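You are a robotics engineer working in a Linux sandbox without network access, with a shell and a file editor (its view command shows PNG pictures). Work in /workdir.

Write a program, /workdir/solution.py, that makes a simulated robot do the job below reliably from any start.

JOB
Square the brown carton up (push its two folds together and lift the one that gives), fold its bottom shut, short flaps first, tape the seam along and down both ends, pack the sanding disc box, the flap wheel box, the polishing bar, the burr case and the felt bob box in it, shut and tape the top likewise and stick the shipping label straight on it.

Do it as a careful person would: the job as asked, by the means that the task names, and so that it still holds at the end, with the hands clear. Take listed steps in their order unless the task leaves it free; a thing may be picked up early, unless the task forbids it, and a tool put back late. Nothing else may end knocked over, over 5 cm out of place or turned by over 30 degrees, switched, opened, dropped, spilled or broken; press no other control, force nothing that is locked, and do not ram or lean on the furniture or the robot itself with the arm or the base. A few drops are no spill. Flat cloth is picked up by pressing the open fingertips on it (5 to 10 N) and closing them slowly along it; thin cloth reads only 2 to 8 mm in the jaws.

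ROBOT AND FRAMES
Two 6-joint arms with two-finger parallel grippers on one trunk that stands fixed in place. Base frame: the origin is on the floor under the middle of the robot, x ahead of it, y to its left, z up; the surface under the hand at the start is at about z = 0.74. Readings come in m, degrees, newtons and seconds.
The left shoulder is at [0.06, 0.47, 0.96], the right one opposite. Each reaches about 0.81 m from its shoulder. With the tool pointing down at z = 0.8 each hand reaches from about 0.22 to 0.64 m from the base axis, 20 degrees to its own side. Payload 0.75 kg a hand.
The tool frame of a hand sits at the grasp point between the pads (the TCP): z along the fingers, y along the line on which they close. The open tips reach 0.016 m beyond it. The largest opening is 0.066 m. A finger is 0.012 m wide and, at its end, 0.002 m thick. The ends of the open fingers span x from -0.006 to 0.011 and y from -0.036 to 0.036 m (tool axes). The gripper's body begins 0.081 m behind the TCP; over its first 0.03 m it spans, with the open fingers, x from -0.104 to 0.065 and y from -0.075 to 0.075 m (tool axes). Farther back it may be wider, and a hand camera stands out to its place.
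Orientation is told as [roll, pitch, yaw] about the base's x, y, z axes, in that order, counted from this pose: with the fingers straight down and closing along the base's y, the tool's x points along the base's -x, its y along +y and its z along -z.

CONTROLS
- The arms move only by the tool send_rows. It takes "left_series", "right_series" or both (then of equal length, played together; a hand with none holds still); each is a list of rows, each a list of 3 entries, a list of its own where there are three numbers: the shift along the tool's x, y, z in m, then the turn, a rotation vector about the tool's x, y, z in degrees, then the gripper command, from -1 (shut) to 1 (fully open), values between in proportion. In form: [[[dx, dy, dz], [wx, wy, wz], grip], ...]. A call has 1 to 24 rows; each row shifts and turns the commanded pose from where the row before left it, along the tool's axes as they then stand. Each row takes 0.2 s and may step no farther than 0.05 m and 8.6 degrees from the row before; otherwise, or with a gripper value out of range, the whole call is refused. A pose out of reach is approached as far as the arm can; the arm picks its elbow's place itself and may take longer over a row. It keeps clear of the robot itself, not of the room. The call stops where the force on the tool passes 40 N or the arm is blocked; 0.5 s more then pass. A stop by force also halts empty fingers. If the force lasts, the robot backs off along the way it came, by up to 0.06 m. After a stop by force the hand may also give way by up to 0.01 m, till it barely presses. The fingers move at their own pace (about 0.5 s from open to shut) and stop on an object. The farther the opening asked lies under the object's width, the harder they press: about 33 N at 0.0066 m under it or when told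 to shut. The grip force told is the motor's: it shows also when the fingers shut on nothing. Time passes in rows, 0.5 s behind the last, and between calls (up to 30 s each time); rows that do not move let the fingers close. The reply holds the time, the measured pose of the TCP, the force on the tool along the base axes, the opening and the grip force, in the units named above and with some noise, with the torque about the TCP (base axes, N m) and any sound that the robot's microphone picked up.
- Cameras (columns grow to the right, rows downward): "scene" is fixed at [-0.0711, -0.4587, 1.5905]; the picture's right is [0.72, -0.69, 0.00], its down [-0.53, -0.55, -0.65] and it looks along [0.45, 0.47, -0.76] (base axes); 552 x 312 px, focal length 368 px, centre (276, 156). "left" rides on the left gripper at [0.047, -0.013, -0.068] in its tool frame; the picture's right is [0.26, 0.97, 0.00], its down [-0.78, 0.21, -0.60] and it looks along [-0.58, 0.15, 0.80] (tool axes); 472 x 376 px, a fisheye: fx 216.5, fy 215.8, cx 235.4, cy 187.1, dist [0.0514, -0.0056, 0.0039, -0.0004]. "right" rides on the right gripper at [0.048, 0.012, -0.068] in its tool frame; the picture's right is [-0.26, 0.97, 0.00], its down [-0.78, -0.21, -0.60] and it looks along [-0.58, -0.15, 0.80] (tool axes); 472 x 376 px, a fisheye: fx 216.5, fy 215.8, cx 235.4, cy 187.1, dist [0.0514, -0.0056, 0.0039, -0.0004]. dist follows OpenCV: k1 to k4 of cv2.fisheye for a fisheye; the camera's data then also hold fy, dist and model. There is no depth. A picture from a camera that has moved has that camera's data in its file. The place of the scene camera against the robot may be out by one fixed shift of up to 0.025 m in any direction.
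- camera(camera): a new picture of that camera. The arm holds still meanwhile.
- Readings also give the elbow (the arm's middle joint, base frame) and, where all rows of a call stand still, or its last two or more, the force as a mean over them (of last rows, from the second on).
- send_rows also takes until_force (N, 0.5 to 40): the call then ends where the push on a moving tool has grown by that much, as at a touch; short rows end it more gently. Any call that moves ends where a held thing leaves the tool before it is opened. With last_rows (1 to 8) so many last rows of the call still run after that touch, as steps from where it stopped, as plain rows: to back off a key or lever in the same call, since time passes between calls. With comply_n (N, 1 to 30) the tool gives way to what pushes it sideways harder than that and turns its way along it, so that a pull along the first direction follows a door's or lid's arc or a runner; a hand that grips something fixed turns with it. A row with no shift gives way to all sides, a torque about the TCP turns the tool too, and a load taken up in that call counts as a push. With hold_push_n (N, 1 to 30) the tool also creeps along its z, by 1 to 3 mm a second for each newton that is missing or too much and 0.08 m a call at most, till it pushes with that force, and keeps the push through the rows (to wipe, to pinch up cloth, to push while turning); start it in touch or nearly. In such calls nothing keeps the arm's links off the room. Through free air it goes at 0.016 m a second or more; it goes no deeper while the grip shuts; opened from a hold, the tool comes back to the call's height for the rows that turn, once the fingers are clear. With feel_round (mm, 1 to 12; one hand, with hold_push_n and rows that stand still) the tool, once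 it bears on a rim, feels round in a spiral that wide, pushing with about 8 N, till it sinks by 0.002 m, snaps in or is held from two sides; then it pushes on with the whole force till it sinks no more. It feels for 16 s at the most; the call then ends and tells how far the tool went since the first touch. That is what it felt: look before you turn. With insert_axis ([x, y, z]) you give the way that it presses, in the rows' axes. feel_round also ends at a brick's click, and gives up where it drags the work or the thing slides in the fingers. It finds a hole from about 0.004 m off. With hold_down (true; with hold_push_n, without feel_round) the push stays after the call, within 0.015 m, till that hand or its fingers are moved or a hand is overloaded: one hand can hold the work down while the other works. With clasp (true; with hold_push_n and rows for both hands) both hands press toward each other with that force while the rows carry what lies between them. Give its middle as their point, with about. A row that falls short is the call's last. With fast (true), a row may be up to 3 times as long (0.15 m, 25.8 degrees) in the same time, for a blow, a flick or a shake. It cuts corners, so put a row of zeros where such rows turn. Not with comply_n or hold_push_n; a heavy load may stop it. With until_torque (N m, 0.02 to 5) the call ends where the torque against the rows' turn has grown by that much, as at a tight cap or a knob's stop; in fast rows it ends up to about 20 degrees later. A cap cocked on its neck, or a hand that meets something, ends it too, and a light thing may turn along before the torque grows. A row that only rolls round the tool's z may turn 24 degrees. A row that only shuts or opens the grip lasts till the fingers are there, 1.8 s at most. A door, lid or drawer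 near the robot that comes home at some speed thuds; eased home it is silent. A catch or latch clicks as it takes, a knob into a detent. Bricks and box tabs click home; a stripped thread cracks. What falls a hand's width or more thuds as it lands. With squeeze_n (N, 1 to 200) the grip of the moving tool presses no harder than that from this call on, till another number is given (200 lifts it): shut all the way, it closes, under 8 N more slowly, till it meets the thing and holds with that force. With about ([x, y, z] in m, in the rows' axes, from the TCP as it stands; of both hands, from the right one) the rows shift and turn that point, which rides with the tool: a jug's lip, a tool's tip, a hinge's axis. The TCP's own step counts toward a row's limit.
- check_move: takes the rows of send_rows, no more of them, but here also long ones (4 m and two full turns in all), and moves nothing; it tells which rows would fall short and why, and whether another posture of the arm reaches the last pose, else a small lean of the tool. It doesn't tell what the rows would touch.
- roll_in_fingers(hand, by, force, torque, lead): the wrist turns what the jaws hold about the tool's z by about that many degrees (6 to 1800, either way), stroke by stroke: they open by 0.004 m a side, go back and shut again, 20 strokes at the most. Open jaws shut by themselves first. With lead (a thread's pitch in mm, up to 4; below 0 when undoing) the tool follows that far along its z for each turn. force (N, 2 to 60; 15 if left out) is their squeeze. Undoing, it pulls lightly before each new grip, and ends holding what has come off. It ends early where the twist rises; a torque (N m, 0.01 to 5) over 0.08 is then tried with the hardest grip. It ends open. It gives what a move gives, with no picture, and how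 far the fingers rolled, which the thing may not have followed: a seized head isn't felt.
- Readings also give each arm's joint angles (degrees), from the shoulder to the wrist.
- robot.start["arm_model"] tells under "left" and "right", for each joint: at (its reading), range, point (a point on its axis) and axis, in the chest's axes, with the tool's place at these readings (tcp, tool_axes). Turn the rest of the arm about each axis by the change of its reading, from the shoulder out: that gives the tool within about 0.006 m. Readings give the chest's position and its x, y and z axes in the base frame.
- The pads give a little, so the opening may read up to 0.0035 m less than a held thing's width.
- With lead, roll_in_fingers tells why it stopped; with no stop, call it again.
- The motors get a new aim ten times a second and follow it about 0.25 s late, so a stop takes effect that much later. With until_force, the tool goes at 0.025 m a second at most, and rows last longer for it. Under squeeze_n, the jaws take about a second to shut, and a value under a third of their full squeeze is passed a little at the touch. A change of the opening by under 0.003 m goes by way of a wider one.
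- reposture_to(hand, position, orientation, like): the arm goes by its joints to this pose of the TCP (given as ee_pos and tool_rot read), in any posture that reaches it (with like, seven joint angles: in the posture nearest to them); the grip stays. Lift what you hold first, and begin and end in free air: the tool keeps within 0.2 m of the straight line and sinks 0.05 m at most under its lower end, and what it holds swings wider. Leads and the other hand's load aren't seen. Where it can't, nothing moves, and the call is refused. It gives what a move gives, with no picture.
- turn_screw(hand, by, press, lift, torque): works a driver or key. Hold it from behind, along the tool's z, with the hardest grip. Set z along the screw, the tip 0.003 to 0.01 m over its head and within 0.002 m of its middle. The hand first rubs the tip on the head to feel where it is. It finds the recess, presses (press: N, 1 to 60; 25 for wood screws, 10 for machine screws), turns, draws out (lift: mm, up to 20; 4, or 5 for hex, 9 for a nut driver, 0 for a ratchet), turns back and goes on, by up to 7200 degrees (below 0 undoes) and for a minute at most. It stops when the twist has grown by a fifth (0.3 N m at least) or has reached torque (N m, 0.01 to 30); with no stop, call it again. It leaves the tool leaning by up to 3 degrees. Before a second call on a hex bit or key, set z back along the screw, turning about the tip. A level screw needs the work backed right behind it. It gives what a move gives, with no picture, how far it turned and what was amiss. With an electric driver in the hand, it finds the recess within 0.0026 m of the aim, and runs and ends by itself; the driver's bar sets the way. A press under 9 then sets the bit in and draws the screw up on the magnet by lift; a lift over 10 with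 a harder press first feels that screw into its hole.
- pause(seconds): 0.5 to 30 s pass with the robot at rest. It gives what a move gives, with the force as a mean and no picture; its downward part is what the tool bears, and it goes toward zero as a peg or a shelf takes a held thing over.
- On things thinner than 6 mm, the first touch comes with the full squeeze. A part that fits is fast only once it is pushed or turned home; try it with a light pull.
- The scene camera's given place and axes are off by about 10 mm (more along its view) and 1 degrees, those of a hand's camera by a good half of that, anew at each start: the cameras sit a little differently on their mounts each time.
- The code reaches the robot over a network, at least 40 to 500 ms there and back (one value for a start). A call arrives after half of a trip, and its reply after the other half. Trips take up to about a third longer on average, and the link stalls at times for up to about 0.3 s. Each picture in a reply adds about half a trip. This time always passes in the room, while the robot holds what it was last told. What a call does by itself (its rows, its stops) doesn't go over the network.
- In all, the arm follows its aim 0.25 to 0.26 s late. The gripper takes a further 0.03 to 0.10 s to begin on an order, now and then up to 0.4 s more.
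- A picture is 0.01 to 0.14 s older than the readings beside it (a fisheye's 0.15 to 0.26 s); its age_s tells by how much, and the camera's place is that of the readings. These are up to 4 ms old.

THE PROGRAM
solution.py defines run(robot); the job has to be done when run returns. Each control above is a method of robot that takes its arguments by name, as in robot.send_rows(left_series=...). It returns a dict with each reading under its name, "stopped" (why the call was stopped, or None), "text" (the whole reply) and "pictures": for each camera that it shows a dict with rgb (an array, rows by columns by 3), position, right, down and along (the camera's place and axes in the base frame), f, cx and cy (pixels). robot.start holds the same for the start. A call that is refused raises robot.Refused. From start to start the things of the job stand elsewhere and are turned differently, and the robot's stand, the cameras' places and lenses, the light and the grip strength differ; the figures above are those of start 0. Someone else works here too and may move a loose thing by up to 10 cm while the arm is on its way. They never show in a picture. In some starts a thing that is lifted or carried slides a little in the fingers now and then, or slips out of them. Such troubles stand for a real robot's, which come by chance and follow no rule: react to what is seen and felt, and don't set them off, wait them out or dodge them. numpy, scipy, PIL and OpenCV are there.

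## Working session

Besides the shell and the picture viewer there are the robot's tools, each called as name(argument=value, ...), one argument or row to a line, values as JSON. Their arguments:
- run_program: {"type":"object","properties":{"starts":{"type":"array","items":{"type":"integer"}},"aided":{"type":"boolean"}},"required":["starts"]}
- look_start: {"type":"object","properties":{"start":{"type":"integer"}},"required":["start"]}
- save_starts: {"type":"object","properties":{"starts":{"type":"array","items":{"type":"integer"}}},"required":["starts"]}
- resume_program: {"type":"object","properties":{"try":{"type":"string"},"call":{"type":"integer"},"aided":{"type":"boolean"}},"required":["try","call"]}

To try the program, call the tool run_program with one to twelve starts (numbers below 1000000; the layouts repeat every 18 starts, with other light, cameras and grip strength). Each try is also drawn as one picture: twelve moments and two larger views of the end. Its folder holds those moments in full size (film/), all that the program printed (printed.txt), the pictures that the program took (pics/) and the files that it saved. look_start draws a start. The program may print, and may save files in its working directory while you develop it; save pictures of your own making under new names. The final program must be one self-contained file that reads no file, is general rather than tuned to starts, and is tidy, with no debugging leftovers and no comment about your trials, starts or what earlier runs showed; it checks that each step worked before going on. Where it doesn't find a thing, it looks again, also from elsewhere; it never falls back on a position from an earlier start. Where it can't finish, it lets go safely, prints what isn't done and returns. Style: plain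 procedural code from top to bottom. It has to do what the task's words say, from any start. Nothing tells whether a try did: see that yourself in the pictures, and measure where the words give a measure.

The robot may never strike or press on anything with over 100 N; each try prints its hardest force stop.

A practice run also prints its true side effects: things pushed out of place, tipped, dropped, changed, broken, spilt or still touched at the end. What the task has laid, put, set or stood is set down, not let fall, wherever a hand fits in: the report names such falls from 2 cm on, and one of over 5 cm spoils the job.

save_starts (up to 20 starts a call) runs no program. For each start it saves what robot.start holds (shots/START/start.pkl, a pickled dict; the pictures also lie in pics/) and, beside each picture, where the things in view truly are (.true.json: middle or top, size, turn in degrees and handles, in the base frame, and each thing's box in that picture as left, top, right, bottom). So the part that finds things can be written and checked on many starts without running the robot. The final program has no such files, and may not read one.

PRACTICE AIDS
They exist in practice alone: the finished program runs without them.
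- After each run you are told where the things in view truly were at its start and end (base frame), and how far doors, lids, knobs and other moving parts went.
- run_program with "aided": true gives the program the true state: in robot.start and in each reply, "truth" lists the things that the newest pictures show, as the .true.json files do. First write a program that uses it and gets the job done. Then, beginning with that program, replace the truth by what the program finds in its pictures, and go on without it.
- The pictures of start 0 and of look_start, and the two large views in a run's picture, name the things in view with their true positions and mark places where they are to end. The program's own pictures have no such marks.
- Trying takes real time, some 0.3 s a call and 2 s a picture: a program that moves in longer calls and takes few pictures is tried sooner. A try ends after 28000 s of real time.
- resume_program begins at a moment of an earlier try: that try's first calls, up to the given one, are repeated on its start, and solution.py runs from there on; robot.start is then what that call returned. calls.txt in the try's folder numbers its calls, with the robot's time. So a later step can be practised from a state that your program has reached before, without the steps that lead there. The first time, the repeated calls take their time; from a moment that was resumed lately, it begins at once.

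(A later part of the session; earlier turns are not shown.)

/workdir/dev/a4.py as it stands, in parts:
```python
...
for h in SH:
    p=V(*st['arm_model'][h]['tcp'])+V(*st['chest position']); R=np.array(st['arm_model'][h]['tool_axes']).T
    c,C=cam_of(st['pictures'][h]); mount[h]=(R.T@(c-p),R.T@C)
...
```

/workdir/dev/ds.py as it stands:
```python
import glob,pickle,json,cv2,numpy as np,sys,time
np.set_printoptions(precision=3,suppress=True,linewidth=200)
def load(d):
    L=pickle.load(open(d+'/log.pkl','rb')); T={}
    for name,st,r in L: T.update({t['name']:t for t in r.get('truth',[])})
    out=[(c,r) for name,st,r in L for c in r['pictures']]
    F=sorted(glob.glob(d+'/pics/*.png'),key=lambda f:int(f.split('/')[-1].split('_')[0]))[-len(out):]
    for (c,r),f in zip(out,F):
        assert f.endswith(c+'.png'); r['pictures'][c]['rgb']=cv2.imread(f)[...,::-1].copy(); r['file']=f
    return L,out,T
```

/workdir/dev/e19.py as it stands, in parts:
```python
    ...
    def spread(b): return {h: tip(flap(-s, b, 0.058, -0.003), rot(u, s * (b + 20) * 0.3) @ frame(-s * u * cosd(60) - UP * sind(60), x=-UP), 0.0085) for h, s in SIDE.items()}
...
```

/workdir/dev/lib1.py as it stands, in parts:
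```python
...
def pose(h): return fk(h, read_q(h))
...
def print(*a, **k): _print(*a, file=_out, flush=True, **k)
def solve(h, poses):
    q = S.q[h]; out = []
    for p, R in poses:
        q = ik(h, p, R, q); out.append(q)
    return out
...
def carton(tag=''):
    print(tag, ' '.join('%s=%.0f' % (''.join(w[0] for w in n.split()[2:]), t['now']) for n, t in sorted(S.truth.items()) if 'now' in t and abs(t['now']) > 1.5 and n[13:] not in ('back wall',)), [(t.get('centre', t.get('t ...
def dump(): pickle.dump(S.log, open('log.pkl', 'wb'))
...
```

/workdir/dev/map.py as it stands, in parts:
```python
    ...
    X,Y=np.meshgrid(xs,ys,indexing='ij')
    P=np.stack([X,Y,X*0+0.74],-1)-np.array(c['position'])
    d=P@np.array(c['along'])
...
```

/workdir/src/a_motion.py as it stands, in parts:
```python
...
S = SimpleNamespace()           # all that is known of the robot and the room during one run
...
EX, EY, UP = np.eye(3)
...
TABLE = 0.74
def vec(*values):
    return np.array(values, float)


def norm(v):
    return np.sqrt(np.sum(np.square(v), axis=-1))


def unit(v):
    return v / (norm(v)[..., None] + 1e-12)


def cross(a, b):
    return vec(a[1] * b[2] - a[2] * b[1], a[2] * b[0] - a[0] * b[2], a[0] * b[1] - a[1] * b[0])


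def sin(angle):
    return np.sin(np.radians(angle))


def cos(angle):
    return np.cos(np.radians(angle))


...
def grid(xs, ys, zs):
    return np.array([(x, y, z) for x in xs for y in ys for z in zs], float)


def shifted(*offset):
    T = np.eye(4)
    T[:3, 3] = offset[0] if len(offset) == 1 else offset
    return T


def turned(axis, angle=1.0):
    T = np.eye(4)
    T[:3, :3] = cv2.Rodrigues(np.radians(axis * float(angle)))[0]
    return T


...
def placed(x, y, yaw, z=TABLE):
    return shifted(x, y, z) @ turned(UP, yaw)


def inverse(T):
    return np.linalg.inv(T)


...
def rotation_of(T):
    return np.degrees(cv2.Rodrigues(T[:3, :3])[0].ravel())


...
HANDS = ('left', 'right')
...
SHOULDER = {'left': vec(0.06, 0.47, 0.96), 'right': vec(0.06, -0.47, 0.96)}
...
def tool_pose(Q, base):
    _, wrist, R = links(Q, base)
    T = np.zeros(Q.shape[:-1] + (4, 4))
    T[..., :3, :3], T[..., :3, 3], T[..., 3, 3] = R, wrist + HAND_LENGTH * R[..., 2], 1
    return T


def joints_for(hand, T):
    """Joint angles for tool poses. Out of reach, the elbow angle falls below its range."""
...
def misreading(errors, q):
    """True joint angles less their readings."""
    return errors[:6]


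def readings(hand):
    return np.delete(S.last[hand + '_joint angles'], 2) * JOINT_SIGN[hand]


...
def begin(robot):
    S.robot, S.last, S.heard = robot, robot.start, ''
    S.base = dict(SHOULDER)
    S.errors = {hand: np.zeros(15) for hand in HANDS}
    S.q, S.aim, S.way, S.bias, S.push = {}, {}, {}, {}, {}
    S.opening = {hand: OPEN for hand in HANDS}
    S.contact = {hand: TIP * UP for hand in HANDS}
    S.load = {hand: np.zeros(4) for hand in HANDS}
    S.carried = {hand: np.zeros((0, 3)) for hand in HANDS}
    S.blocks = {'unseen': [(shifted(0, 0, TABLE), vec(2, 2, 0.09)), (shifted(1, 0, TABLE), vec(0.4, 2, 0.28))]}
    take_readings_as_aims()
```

View /workdir/view/a.png

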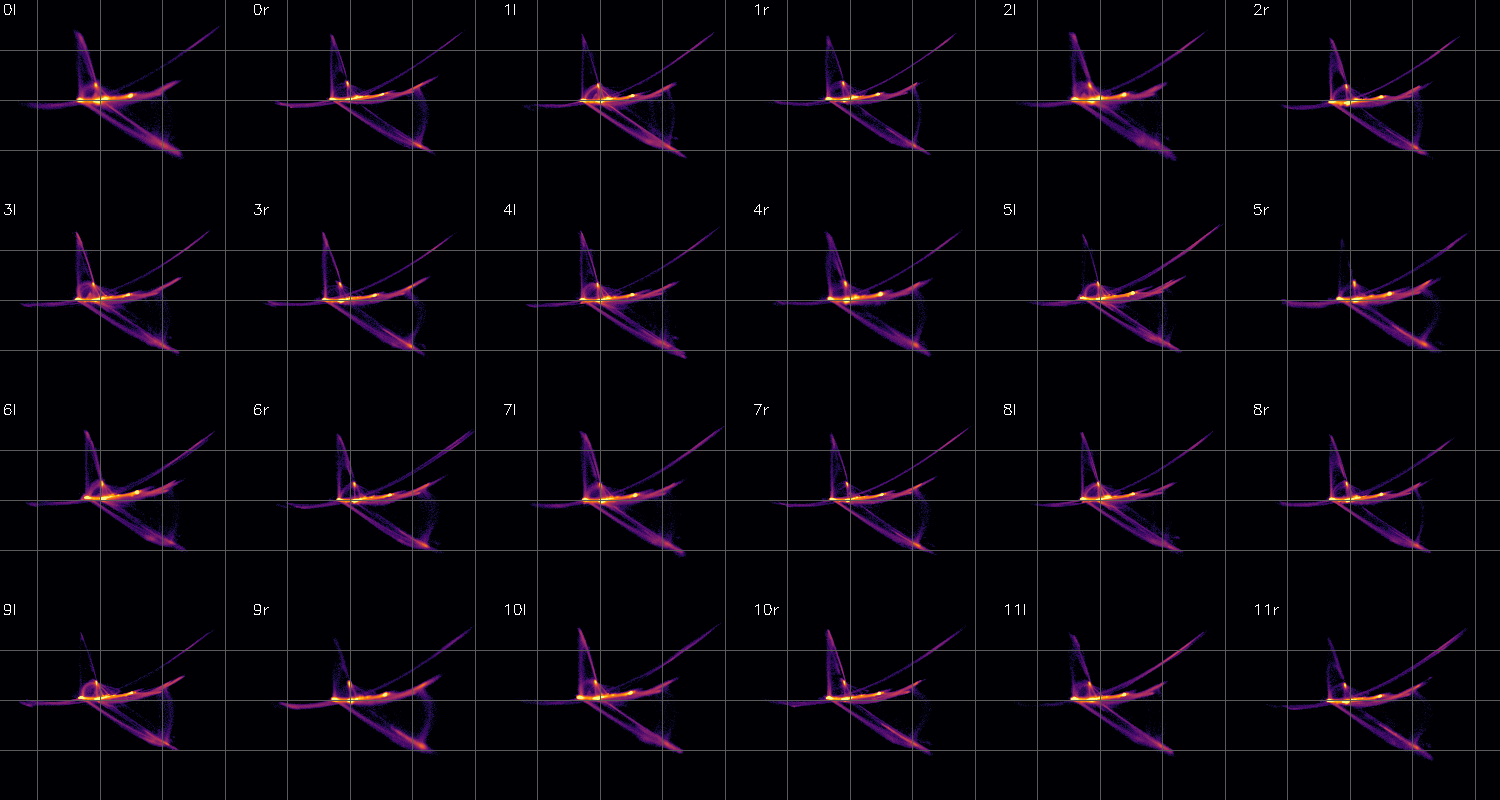

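```bash
cd /workdir && cat > src/b_vision.py <<'EOF'


# ---------------------------------------------------------------- seeing

DARK, BENCH, GREY, WHITE, CARD, ORANGE, YELLOW, RED, GREEN, BLUE = range(10)
CORNERS = grid([-1, 1], [-1, 1], [-1, 1])
EDGES = np.array([(a, b) for a in CORNERS for b in CORNERS if (b >= a).all() and (b - a).sum() == 2])


def tints(rgb):
    """How much warmer and how much greener than grey the pixels are."""
    r, g, b = np.moveaxis(np.log(rgb + 6), -1, 0)
    return r - b, g - (r + b) / 2


def camera_pose(picture):
    u, _, vt = np.linalg.svd(np.column_stack([picture['right'], picture['down'], picture['along']]))
    T = shifted(picture['position'])
    T[:3, :3] = u @ vt
    return T


def bent(angle, lens):
    return angle * np.polyval(np.r_[lens['dist'][::-1], 1], angle ** 2)


def set_up_camera(hand):
    """The camera's mount, and a white balance that gives the blue bench a standard colour."""
    start = S.robot.start
    picture, model = start['pictures'][hand], start['arm_model'][hand]
    tool = shifted(np.add(model['tcp'], start['chest position']))
    tool[:3, :3] = np.transpose(model['tool_axes'])
    mount = inverse(tool) @ camera_pose(picture)
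    S.mount[hand] = shifted(mount[:3, 3]) @ turned(rotation_of(mount))
    S.lens[hand] = {key: picture[key] for key in ('f', 'fy', 'cx', 'cy', 'dist')}


def balance(rgb):
    warm, green = tints(rgb)
    bench = (warm < -0.12) & (warm > -0.55) & (np.abs(green) < 0.07) & (rgb[..., 2] > 60)
    if not bench.any():
        return np.ones(3)
    bench &= np.abs(warm - np.percentile(warm[bench], 30)) < 0.06
    return vec(100, 118, 140) / np.median(rgb[bench], axis=0)


def eye(hand, q, errors):
    """The true pose of a hand's camera at these joint readings."""
    tool = tool_pose(q + misreading(errors, q), SHOULDER[hand] + errors[6:9])
    return tool @ shifted(errors[9:12]) @ S.mount[hand] @ turned(errors[12:15])


def take_view(hand):
    S.last = S.robot.camera(camera=hand)
    rgb = cv2.GaussianBlur(S.last['pictures'][hand]['rgb'].astype(np.float32), (0, 0), 0.8)
    if hand not in S.gain:
        S.gain[hand] = balance(rgb).astype(np.float32)
    rgb *= S.gain[hand]
    (warm, green), bright = tints(rgb), rgb.max(-1)
    kind = np.select([bright < 28, green < -0.22, (green > 0.33) & (warm > 0.8), green > 0.3, warm < -0.68, warm > 0.85,
                      warm > 0.28, bright < 75, warm < -0.19, rgb.min(-1) > 150],
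                     [DARK, RED, YELLOW, GREEN, BLUE, ORANGE, CARD, DARK, BENCH, WHITE], GREY).astype(np.uint8)
    return SimpleNamespace(hand=hand, rgb=rgb, kind=kind, q=readings(hand), pose=eye(hand, readings(hand), S.errors[hand]))


def project(view, points):
    lens = S.lens[view.hand]
    p = (points - view.pose[:3, 3]) @ view.pose[:3, :3]
    aside = norm(p[..., :2]) + 1e-12
    scale = bent(np.minimum(np.arctan2(aside, p[..., 2]), 1.8), lens) / aside
    return p[..., :2] * scale[..., None] * [lens['f'], lens['fy']] + [lens['cx'], lens['cy']]


def rays(view, pixels):
    lens = S.lens[view.hand]
    p = (pixels - vec(lens['cx'], lens['cy'])) / [lens['f'], lens['fy']]
    angles = np.linspace(0, 1.8, 300)
    angle = np.interp(norm(p), bent(angles, lens), angles)[..., None]
    return np.concatenate([unit(p) * np.sin(angle), np.cos(angle)], -1) @ view.pose[:3, :3].T


def on_level(view, pixels, z):
    """Where the rays of these pixels come down to height z."""
    d = rays(view, pixels)
    return view.pose[:3, 3] + d * ((z - view.pose[2, 3]) / np.minimum(d[..., 2:], -1e-3))


def sample(image, pixels, order=0):
    return ndimage.map_coordinates(image, [pixels[..., 1], pixels[..., 0]], order=order)


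def depths(blocks, origin, directions):
    """How far each ray runs before it meets one of the blocks."""
    out = np.full(len(directions), np.inf)
    for T, half in blocks:
        slope = 1 / (T[:3, :3].T @ directions.T + 1e-12)
        middle, span = ((T[:3, 3] - origin) @ T[:3, :3])[:, None] * slope, half[:, None] * np.abs(slope)
        enter, leave = (middle - span).max(0), (middle + span).min(0)
        out = np.where((enter < leave) & (enter > 0), np.minimum(out, enter), out)
    return out


def points_on(blocks, which, local):
    T = np.array([T for T, _ in blocks])[which]
    return np.einsum('nij,nj->ni', T[:, :3, :3], local) + T[:, :3, 3]


def silhouette(blocks, view, pitch):
    """Points on the outline of the blocks as the view sees it: their block, place on it, pixel and outward normal."""
    which, local, ahead = [], [], []
    for k, (_, half) in enumerate(blocks):
        for a, b in EDGES * half:
            count = round(norm(b - a) / pitch)
            which += [k] * count
            local.append(a + (b - a) * (np.arange(count)[:, None] + 0.5) / max(count, 1))
            ahead.append(local[-1] + unit(b - a) * 0.001)
    which, local, origin = np.array(which), np.vstack(local), view.pose[:3, 3]
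    points, ahead = points_on(blocks, which, local), points_on(blocks, which, np.vstack(ahead))
    aside = unit(np.cross(ahead - points, points - origin))
    free = [np.isinf(depths(blocks, origin, points + aside * d - origin)) for d in (1e-5, 0.005, -1e-5, -0.005)]
    side = 1.0 * (free[0] & free[1]) - (free[2] & free[3])
    keep = side != 0
    pixels = project(view, points[keep])
    normals = unit(project(view, ahead[keep]) - pixels)[:, ::-1] * [1, -1]
    outward = project(view, (points + aside * side[:, None] * 0.001)[keep]) - pixels
    return which[keep], local[keep], pixels, normals * np.sign((normals * outward).sum(1))[:, None]


def match_edges(thing, blocks, view, reach):
    """Pairs points of the outline with the nearest place where the thing's colours give way to the background."""
    which, local, pixels, normals = silhouette(blocks, view, thing.pitch)
    offsets = np.arange(-reach - 3, reach + 3.01, 0.25)
    across = pixels[:, None] + normals[:, None] * offsets[:, None]
    kind = sample(view.kind, across)
    inside, outside = np.isin(kind, thing.colours), np.isin(kind, thing.ground)
    rgb = np.stack([sample(view.rgb[..., c], across, 1) for c in range(3)], -1)
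    rgb -= thing.shading * rgb.mean(-1, keepdims=True)
    strength = norm(rgb[:, 15:-9] - rgb[:, 9:-15]) * inside[:, 2:-22] * outside[:, 24:]
    offsets = offsets[12:-12]
    peak = offsets[(strength / (1 + (offsets / (reach + 3)) ** 2)).argmax(1)]
    weights = strength ** 4 * (np.abs(offsets - peak[:, None]) <= 1.5)
    found = strength.max(1) > 5
    offset = (weights @ offsets)[found] / weights.sum(1)[found]
    return SimpleNamespace(view=view, which=which[found], local=local[found], normals=normals[found],
                           pixels=pixels[found] + normals[found] * offset[:, None])


def edge_errors(blocks, matches):
    return np.concatenate([((project(m.view, points_on(blocks, m.which, m.local)) - m.pixels) * m.normals).sum(1) for m in matches])


def improve(errors, x, guess, spread, tolerance):
    """A few steps of robust least squares from x, which is believed to lie within spread of guess."""
    free = np.flatnonzero(spread)
    now = errors(x)
    J = np.column_stack([(errors(x + 0.001 * spread[i] * np.eye(len(x))[i]) - now) / 0.001 for i in free])
    step = np.zeros(len(free))
    for _ in range(6):
        weights = 0.3 / (1 + ((now + J @ step) / tolerance) ** 2) / max(1, tolerance) ** 2
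        step = -np.linalg.solve(J.T * weights @ J + np.eye(len(free)), J.T @ (weights * now) + (x - guess)[free] / spread[free])
    x = x.copy()
    x[free] += step * spread[free]
    return x


def fit_edges(thing, shape, x, guess, spread, views, reaches=(10, 6, 3, 2)):
    """The figures x for which the outline of the blocks shape(x) lies best on the edges in the views."""
    for reach in reaches:
        matches = [match_edges(thing, shape(x), view, reach) for view in views]
        x = improve(lambda y: edge_errors(shape(y), matches), x, guess, spread, reach / 3)
    return x


def evidence(thing, view, centre, radius, count=1200):
    """Rays of a view that pass near centre, each with +1 where it shows the thing and -1 where the background."""
    towards = centre - view.pose[:3, 3]
    step = max(1, int(400 * min(1.0, radius / norm(towards)) / math.sqrt(count)))
    kind = view.kind[::step, ::step]
    votes = 1.0 * np.isin(kind, thing.colours) - np.isin(kind, thing.ground)
    directions = rays(view, np.argwhere(votes)[:, ::-1] * step)
    near = (norm(np.cross(directions, towards)) < radius) & (directions @ towards > 0)
    return view.pose[:3, 3], directions[near], votes[votes != 0][near]


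def support(blocks, proofs):
    return sum(votes[np.isfinite(depths(blocks, origin, directions))].sum() for origin, directions, votes in proofs)


def best_figures(cost, guess, lowest, highest, rounds, seed=0):
    """Searches between the bounds for the figures with the least cost."""
    guess = np.clip(guess, lowest, highest)
    free = highest > lowest

    def full(shares):
        x = guess.copy()
        x[free] = lowest[free] + shares * (highest - lowest)[free]
        return x

    result = differential_evolution(lambda shares: cost(full(shares)), [(0, 1)] * free.sum(), maxiter=rounds, tol=0.002,
                                    popsize=max(3, 24 // free.sum()), x0=(guess - lowest)[free] / (highest - lowest)[free],
                                    mutation=(0.4, 0.9), polish=False, seed=seed)
    return full(result.x), result.fun


def agreement(thing, blocks, views):
    """The share of the outline that the views bear out, of what they show of it, and that length in metres."""
    good = bad = 0
    for view in views:
        _, _, pixels, normals = silhouette(blocks, view, thing.pitch)
        inner, outer = sample(view.kind, pixels - 3 * normals), sample(view.kind, pixels + 3.5 * normals)
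        good += (np.isin(inner, thing.colours) & np.isin(outer, thing.ground)).sum()
        bad += (np.isin(inner, thing.ground) | np.isin(outer, thing.colours)).sum()
    return good / max(1, good + bad), good * thing.pitch


# ---------------------------------------------------------------- the things

def thing(name, colours, ground, size=(0, 0, 0), pitch=0.005, shading=0.85):
    return SimpleNamespace(name=name, colours=colours, ground=ground, size=vec(*size) / 1000, pitch=pitch, shading=shading)


CARTON = thing('carton', [CARD], [BENCH, GREY, WHITE], pitch=0.008)
HALF_LENGTH, HALF_WIDTH, BOARD = 0.11, 0.075, 0.0035
LONG_HINGE, SHORT_HINGE, LONG_FLAP, SHORT_FLAP = 0.0485, 0.044, 0.075, 0.0777
LID = LONG_HINGE + BOARD


def wall_frames(shear):
    """For the walls at +x, -x, +y and -y: a frame on the middle of the inner face, with y pointing out of the carton."""
    end = shifted(HALF_LENGTH, 0, 0) @ turned(UP, -90 - shear)
    side = shifted(HALF_WIDTH * sin(shear), HALF_WIDTH * cos(shear), 0)
    return [end, turned(UP, 180) @ end, side, turned(UP, 180) @ side]


def carton_blocks(pose, shear, upper, lower):
    """Walls and flaps. The flaps' angles count inward from straight, in the order of the walls."""
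    blocks = []
    for k, wall in enumerate(wall_frames(shear)):
        half, hinge, length = (HALF_WIDTH, SHORT_HINGE, SHORT_FLAP) if k < 2 else (HALF_LENGTH, LONG_HINGE, LONG_FLAP)
        blocks.append((pose @ wall @ shifted(0, BOARD / 2, 0), vec(half, BOARD / 2, hinge)))
        for end, angle in ((1, upper[k]), (-1, lower[k])):
            flap = pose @ wall @ shifted(0, 0, end * hinge) @ turned(EX, end * angle) @ shifted(0, BOARD / 2, end * length / 2)
            blocks.append((flap, vec(half - 0.003, BOARD / 2, length / 2)))
    return blocks


def lying(x, y, yaw, shear):
    return placed(x, y, yaw, TABLE + BOARD + HALF_WIDTH * cos(shear)) @ turned(EX, 90)


FLAT = carton_blocks(lying(0, 0, 0, 88), 88, np.zeros(4), np.zeros(4))


def moved(T, blocks):
    return [(T @ pose, half) for pose, half in blocks]


def flat_carton(x):
    return moved(placed(x[0], x[1], x[2], 0), FLAT)


def flat_slab(x):
    return [(placed(x[0], x[1], x[2], TABLE + 0.007), vec(0.185, 0.123, 0.004))]
EOF
cat >> dev/ds.py <<'EOF'
def lib(*parts):
    G={'__name__':'sol'}
    for p in parts: exec(compile(open('/workdir/src/%s.py'%p).read(),'/workdir/src/%s.py'%p,'exec'),G)
    return G
class Replay:
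    def __init__(s,start,P): s.start=start; s.P=list(P)
    def camera(s,camera):
        c,r=s.P.pop(0); assert c==camera; return r
def flat_truth(T):
    a=np.array(T['brown carton back wall']['centre']); c=np.array(T['brown carton left wall']['centre'])
    u=(a-c)[:2]; u/=np.linalg.norm(u); return np.r_[(a[:2]-.075*u+c[:2]+.11*u)/2,np.degrees(np.arctan2(u[1],u[0]))]
PAL=np.array([(0,0,0),(150,110,80),(120,120,120),(255,255,255),(60,120,170),(0,140,255),(0,255,255),(0,0,255),(0,200,0),(255,0,0)],'u1')
def sheet(ims,cols,f='/workdir/view/a.png'):
    ims=ims+[ims[0]*0]*(-len(ims)%cols); cv2.imwrite(f,np.vstack([np.hstack(ims[i:i+cols]) for i in range(0,len(ims),cols)]))
EOF
sed -i 's/    S.q, S.aim, S.way, S.bias, S.push = {}, {}, {}, {}, {}/    S.q, S.aim, S.way, S.bias, S.push, S.mount, S.lens, S.gain = ({} for _ in range(8))/' src/a_motion.py
cat > dev/t2.py <<'EOF'
from ds import *
globals().update(lib('a_motion','b_vision'))
ims=[]
for s in range(12):
    L,P,T=load('../runs/043_start%d'%s); P=P[1:]
    begin(Replay(pickle.load(open('../shots/%d/start.pkl'%s,'rb')),P))
    for h in HANDS: set_up_camera(h)
    V=[take_view(c) for c,r in P]
    print(s,[S.gain[h] for h in HANDS],[np.std([balance(v.rgb) for v in V if v.hand==h],0) for h in HANDS],[np.mean([balance(v.rgb) for v in V if v.hand==h],0) for h in HANDS])
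    v=V[(5+s*7)%48]
    ims+=[cv2.resize(i[::-1,::-1],None,fx=.66,fy=.66,interpolation=cv2.INTER_AREA) for i in(np.clip(v.rgb[...,::-1],0,255).astype('u1'),PAL[v.kind])]
sheet(ims,6)
EOF
cd dev; python3 t2.py
```

```text
Traceback (most recent call last):
  File "/workdir/dev/t2.py", line 8, in <module>
    V=[take_view(c) for c,r in P]
       ~~~~~~~~~^^^
  File "/workdir/src/b_vision.py", line 63, in take_view
    return SimpleNamespace(hand=hand, rgb=rgb, kind=kind, q=readings(hand), pose=eye(hand, readings(hand), S.errors[hand]))
                                                            ~~~~~~~~^^^^^^
  File "/workdir/src/a_motion.py", line 189, in readings
    return np.delete(S.last[hand + '_joint angles'], 2) * JOINT_SIGN[hand]
                     ~~~~~~^^^^^^^^^^^^^^^^^^^^^^^^
KeyError: 'left_joint angles'
```

View /workdir/view/a.png

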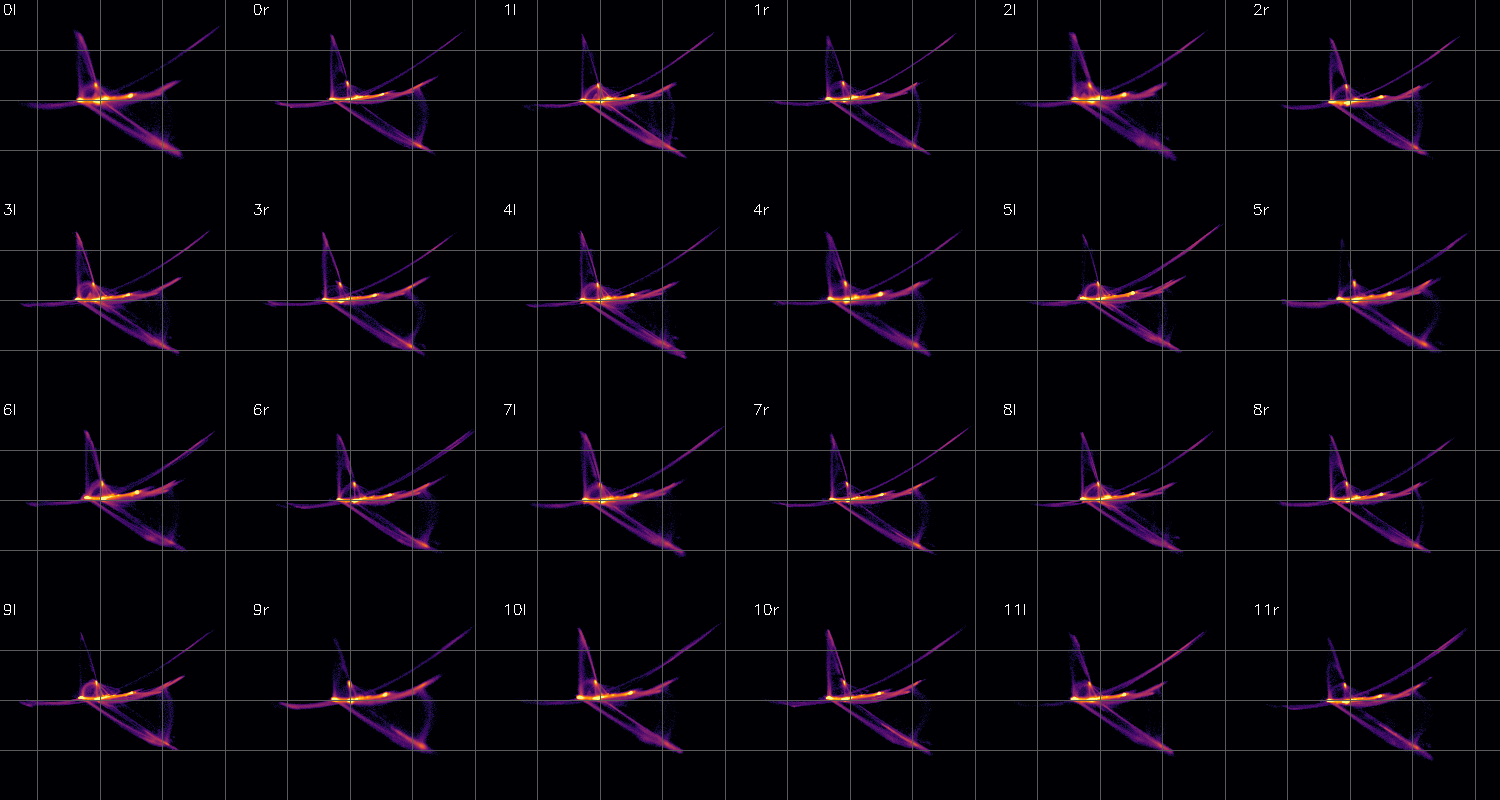

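```bash
cd /workdir && rm view/a.png; python3 - <<'EOF'
s=open('src/b_vision.py').read()
s=s.replace("""    S.last = S.robot.camera(camera=hand)
    rgb = cv2.GaussianBlur(S.last['pictures'][hand]['rgb'].astype""","""    picture = S.robot.camera(camera=hand)['pictures'][hand]
    rgb = cv2.GaussianBlur(picture['rgb'].astype""")
s=s.replace("""    return SimpleNamespace(hand=hand, rgb=rgb, kind=kind, q=readings(hand), pose=eye(hand, readings(hand), S.errors[hand]))""",
"""    q = joints_for(hand, shifted(S.base[hand] - SHOULDER[hand]) @ camera_pose(picture) @ inverse(S.mount[hand]))
    return SimpleNamespace(hand=hand, rgb=rgb, kind=kind, q=q, pose=eye(hand, q, S.errors[hand]))""")
open('src/b_vision.py','w').write(s)
EOF
cd dev; python3 t2.py
```

```text
0 [array([1.015, 1.008, 1.   ], dtype=float32), array([1.114, 1.108, 1.134], dtype=float32)] [array([0.067, 0.066, 0.062]), array([0.068, 0.068, 0.068])] [array([0.952, 0.957, 0.967]), array([1.064, 1.067, 1.074])]
1 [array([0.936, 0.952, 0.96 ], dtype=float32), array([0.893, 0.863, 0.871], dtype=float32)] [array([0.044, 0.043, 0.041]), array([0.048, 0.047, 0.045])] [array([0.923, 0.929, 0.951]), array([1.035, 1.036, 1.032])]
2 [array([0.895, 0.843, 0.809], dtype=float32), array([0.884, 0.907, 0.914], dtype=float32)] [array([0.078, 0.075, 0.073]), array([0.047, 0.047, 0.046])] [array([1.012, 1.018, 1.036]), array([1.036, 1.034, 1.036])]
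3 [array([1.164, 1.125, 1.106], dtype=float32), array([1.102, 1.049, 1.008], dtype=float32)] [array([0.068, 0.067, 0.065]), array([0.066, 0.064, 0.065])] [array([0.936, 0.94 , 0.948]), array([1.06 , 1.058, 1.064])]
4 [array([1.151, 1.153, 1.169], dtype=float32), array([0.832, 0.821, 0.843], dtype=float32)] [array([0.067, 0.064, 0.061]), array([0.053, 0.051, 0.049])] [array([0.824, 0.831, 0.846]), array([1.096, 1.093, 1.088])]
5 [array([1.027, 1.016, 1.052], dtype=float32), array([0.807, 0.863, 0.956], dtype=float32)] [array([0.08 , 0.079, 0.077]), array([0.073, 0.073, 0.069])] [array([0.895, 0.903, 0.917]), array([1.104, 1.101, 1.093])]
6 [array([0.923, 0.945, 1.02 ], dtype=float32), array([0.869, 0.935, 1.018], dtype=float32)] [array([0.062, 0.059, 0.056]), array([0.064, 0.064, 0.063])] [array([0.921, 0.93 , 0.945]), array([1.075, 1.071, 1.071])]
7 [array([1.008, 1.043, 1.088], dtype=float32), array([0.985, 0.992, 1.019], dtype=float32)] [array([0.061, 0.061, 0.058]), array([0.062, 0.062, 0.061])] [array([0.922, 0.925, 0.932]), array([1.12 , 1.118, 1.12 ])]
8 [array([1.131, 1.128, 1.154], dtype=float32), array([0.812, 0.813, 0.842], dtype=float32)] [array([0.06 , 0.058, 0.054]), array([0.058, 0.057, 0.055])] [array([0.873, 0.882, 0.897]), array([1.049, 1.047, 1.04 ])]
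9 [array([1.042, 1.018, 1.045], dtype=float32), array([1.043, 1.07 , 1.116], dtype=float32)] [array([0.065, 0.064, 0.061]), array([0.069, 0.067, 0.067])] [array([0.913, 0.919, 0.931]), array([1.138, 1.141, 1.147])]
10 [array([1.421, 1.357, 1.376], dtype=float32), array([0.918, 0.888, 0.908], dtype=float32)] [array([0.07 , 0.069, 0.067]), array([0.074, 0.074, 0.069])] [array([0.866, 0.878, 0.889]), array([1.117, 1.118, 1.11 ])]
11 [array([1.06 , 0.991, 0.949], dtype=float32), array([0.955, 0.955, 0.952], dtype=float32)] [array([0.059, 0.058, 0.053]), array([0.078, 0.076, 0.074])] [array([0.925, 0.93 , 0.939]), array([1.139, 1.14 , 1.135])]
```

View /workdir/view/a.png

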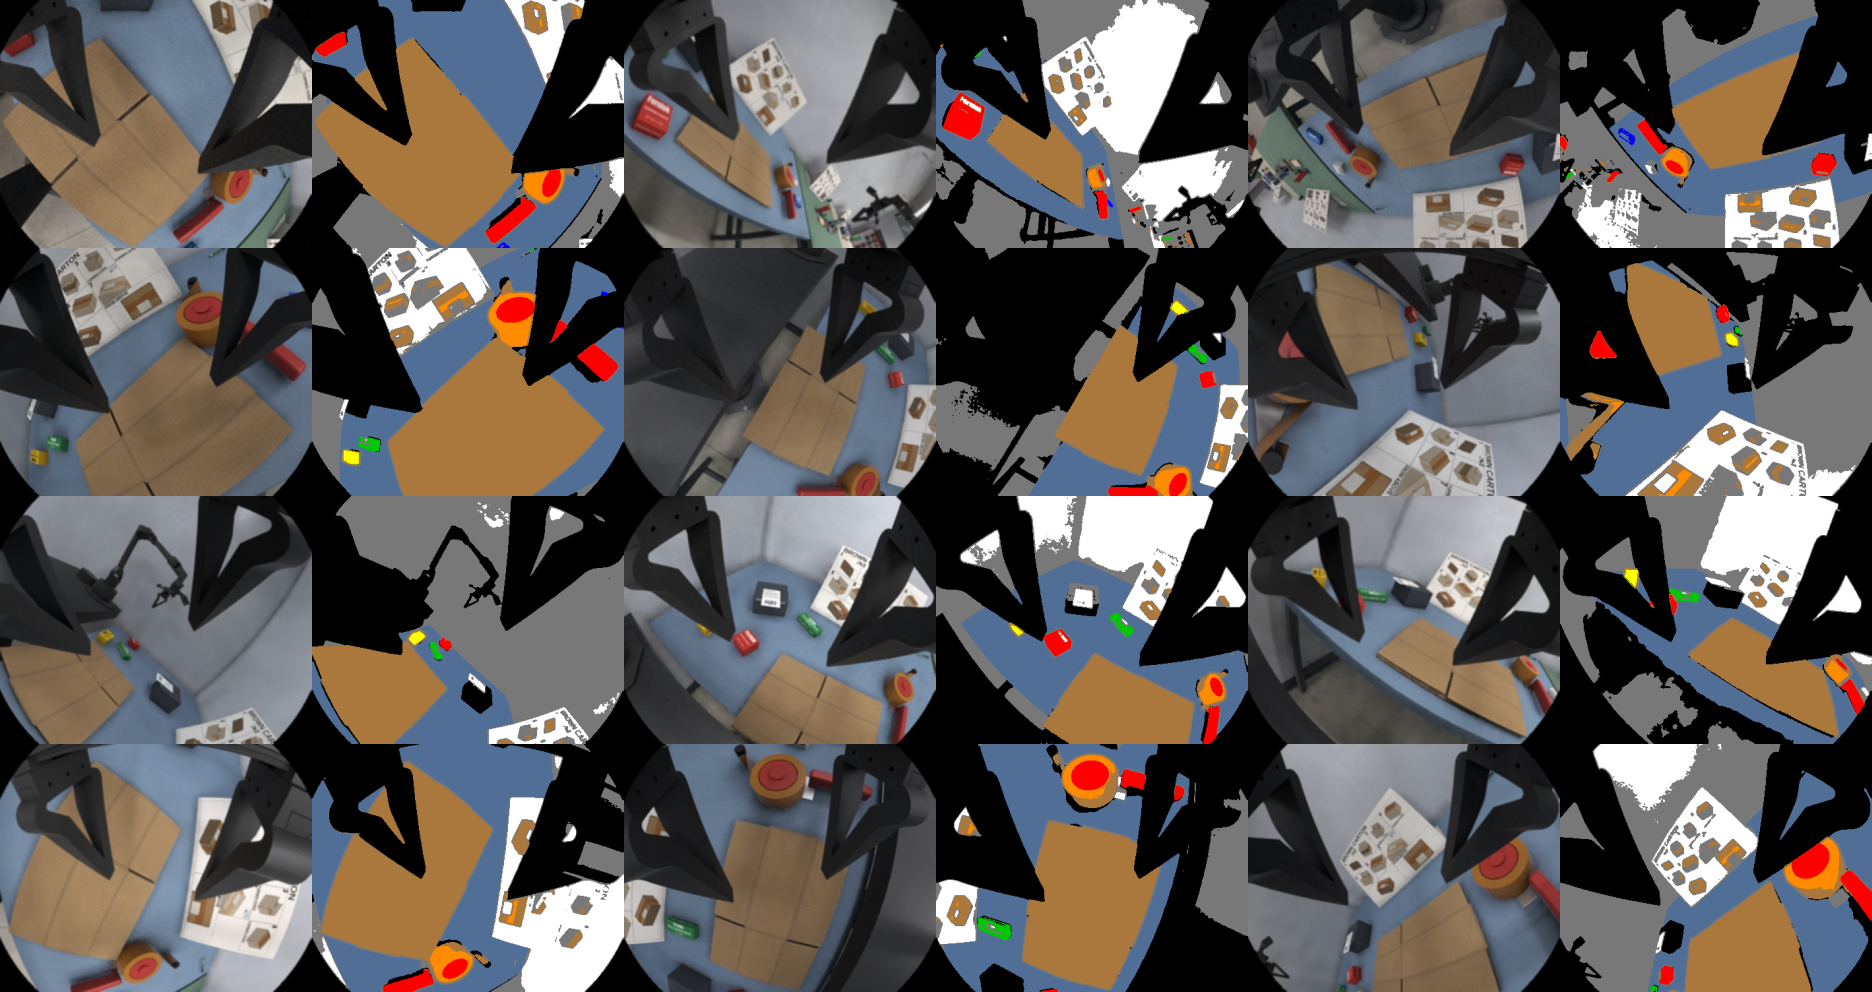

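```bash
cd /workdir && cat > dev/t3.py <<'EOF'
from ds import *
globals().update(lib('a_motion','b_vision'))
def one(s):
    t0=time.time()
    L,P,T=load('../runs/043_start%d'%s); P=P[3:]
    begin(Replay(pickle.load(open('../shots/%d/start.pkl'%s,'rb')),P))
    for h in HANDS: set_up_camera(h)
    V=[take_view(c) for c,r in P]; g=flat_truth(T)
    pr=[evidence(CARTON,v,vec(.42,.03,.75),.4) for v in V[:2]]
    x0,_=best_figures(lambda x:-support(flat_slab(x),pr),vec(.4,.03,-90),vec(.25,-.15,-140),vec(.6,.2,-40),25)
    out=[];ims=[]
    for v in V:
        pr=[evidence(CARTON,v,vec(*x0[:2],.75),.3)]
        x,_=best_figures(lambda x:-support(flat_slab(x),pr),x0,x0-[.06,.06,14],x0+[.06,.06,14],12)
        pose=lambda x: shifted(x[0],x[1],TABLE+x[3])@turned(vec(x[4],x[5],0))@placed(0,0,x[2],-TABLE)
        shape=lambda x: moved(pose(x),FLAT)
        x=np.r_[x,0,0,0]; x=fit_edges(CARTON,shape,x,x,vec(.03,.03,6,.02,4,4),[v],(16,10,6,3,2,2))
        m=match_edges(CARTON,shape(x),v,2); e=edge_errors(shape(x),[m]); a=agreement(CARTON,shape(x),[v])
        out.append(dict(h=v.hand,q=v.q,P=points_on(flat_carton(g),m.which,m.local),px=m.pixels,n=m.normals,e=e,a=a,pose=placed(*g,0)@inverse(pose(x))@v.pose,which=m.which,local=m.local))
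        im=np.clip(v.rgb[...,::-1],0,255).astype('u1').copy()
        for p,r in zip(m.pixels,e): cv2.circle(im,tuple(np.round(p).astype(int).tolist()),1,(0,255,0) if abs(r)<.7 else (0,0,255),-1)
        ims.append(im[::-1,::-1])
    if s==3: sheet(ims[::4],4)
    print(s,x0-g,'rms',np.percentile([np.median(np.abs(o['e']))*1.48 for o in out],[10,50,90]),'agree',np.sort([o['a'][0] for o in out])[[0,1,2,20]],'n',np.sort([len(o['e']) for o in out])[[0,5,20]],round(time.time()-t0))
    return dict(views=out,mount=S.mount,lens=S.lens,g=g)
from multiprocessing import Pool
pickle.dump(Pool(2).map(one,range(12)),open('cal.pkl','wb'))
EOF
cd dev; export OMP_NUM_THREADS=1 OPENBLAS_NUM_THREADS=1; python3 t3.py
```

```text
Traceback (most recent call last):
  File "/workdir/dev/t3.py", line 27, in <module>
    pickle.dump(Pool(2).map(one,range(12)),open('cal.pkl','wb'))
                ~~~~~~~~~~~^^^^^^^^^^^^^^^
_pickle.PicklingError: Can't pickle <function one at 0x7fbf629c5da0>: import of module 'sol' failed
```

View /workdir/view/a.png

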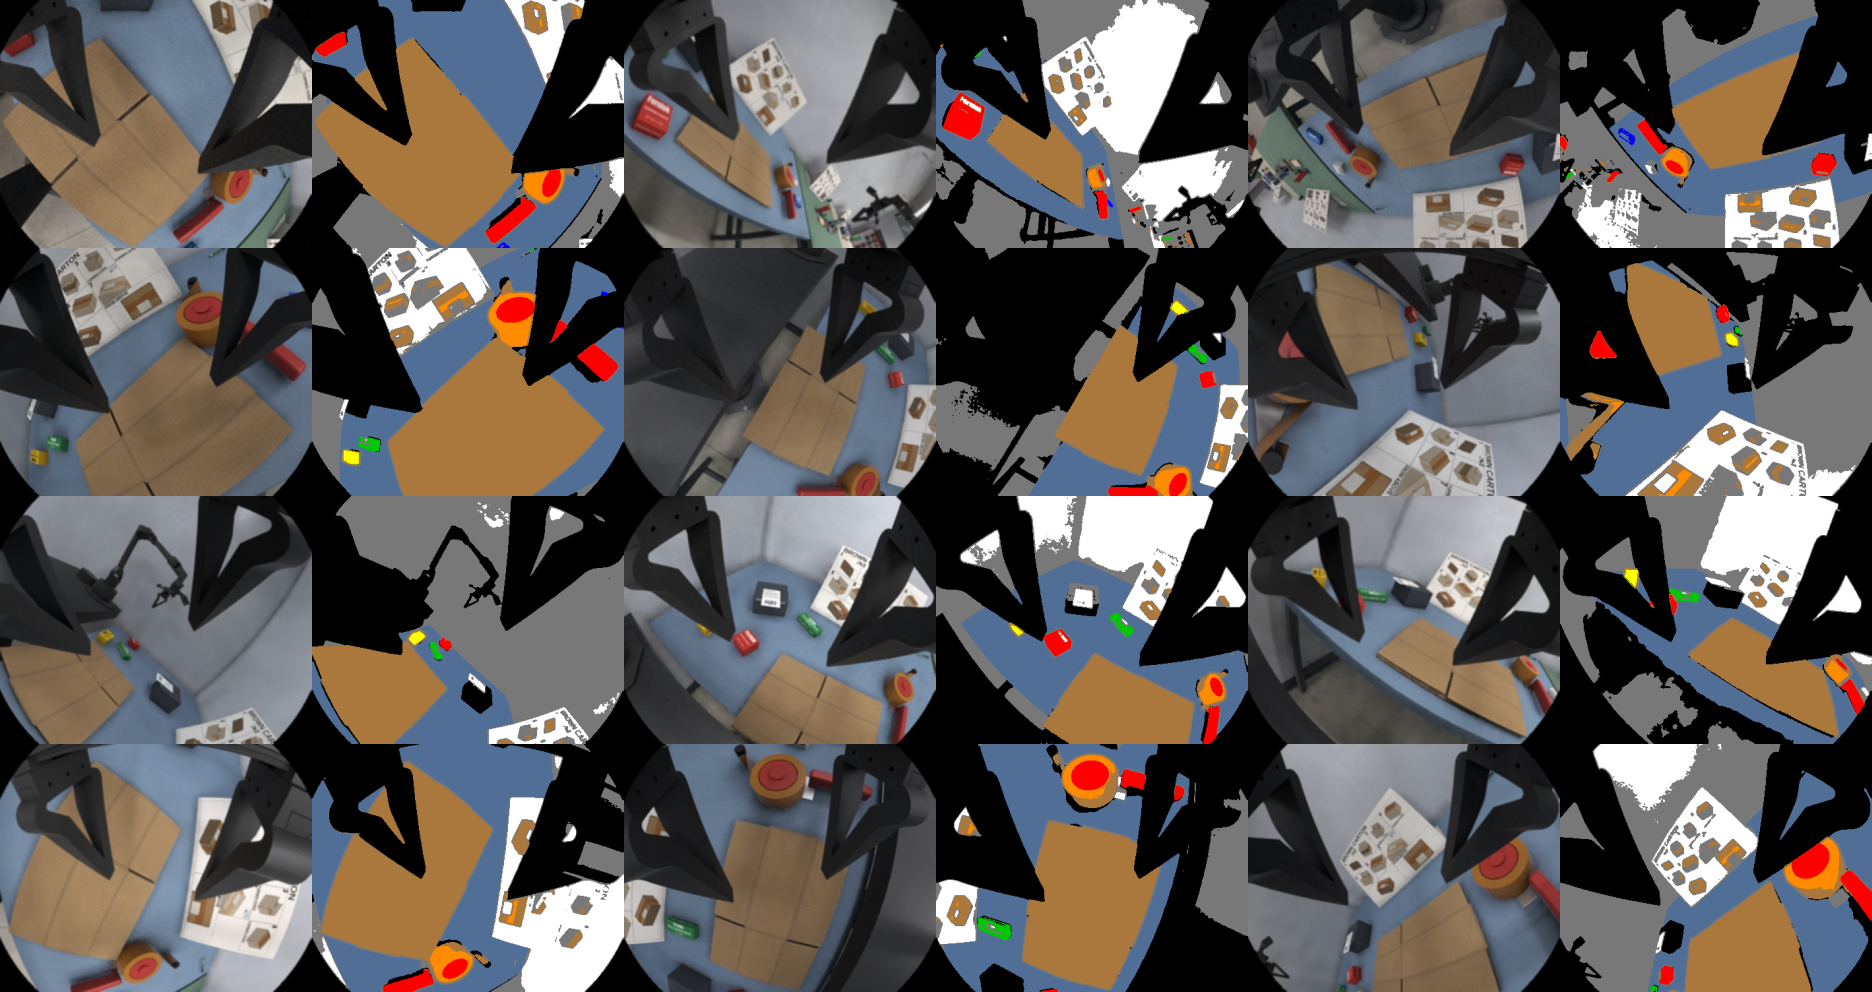

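```bash
cd /workdir/dev && sed -i "s/G={'__name__':'sol'}/G={}/; 1i import os\nos.environ['OMP_NUM_THREADS']=os.environ['OPENBLAS_NUM_THREADS']='1'\nif os.path.exists('/workdir/view/a.png'): os.remove('/workdir/view/a.png')" ds.py && python3 t3.py
```

```text
(no output)
```

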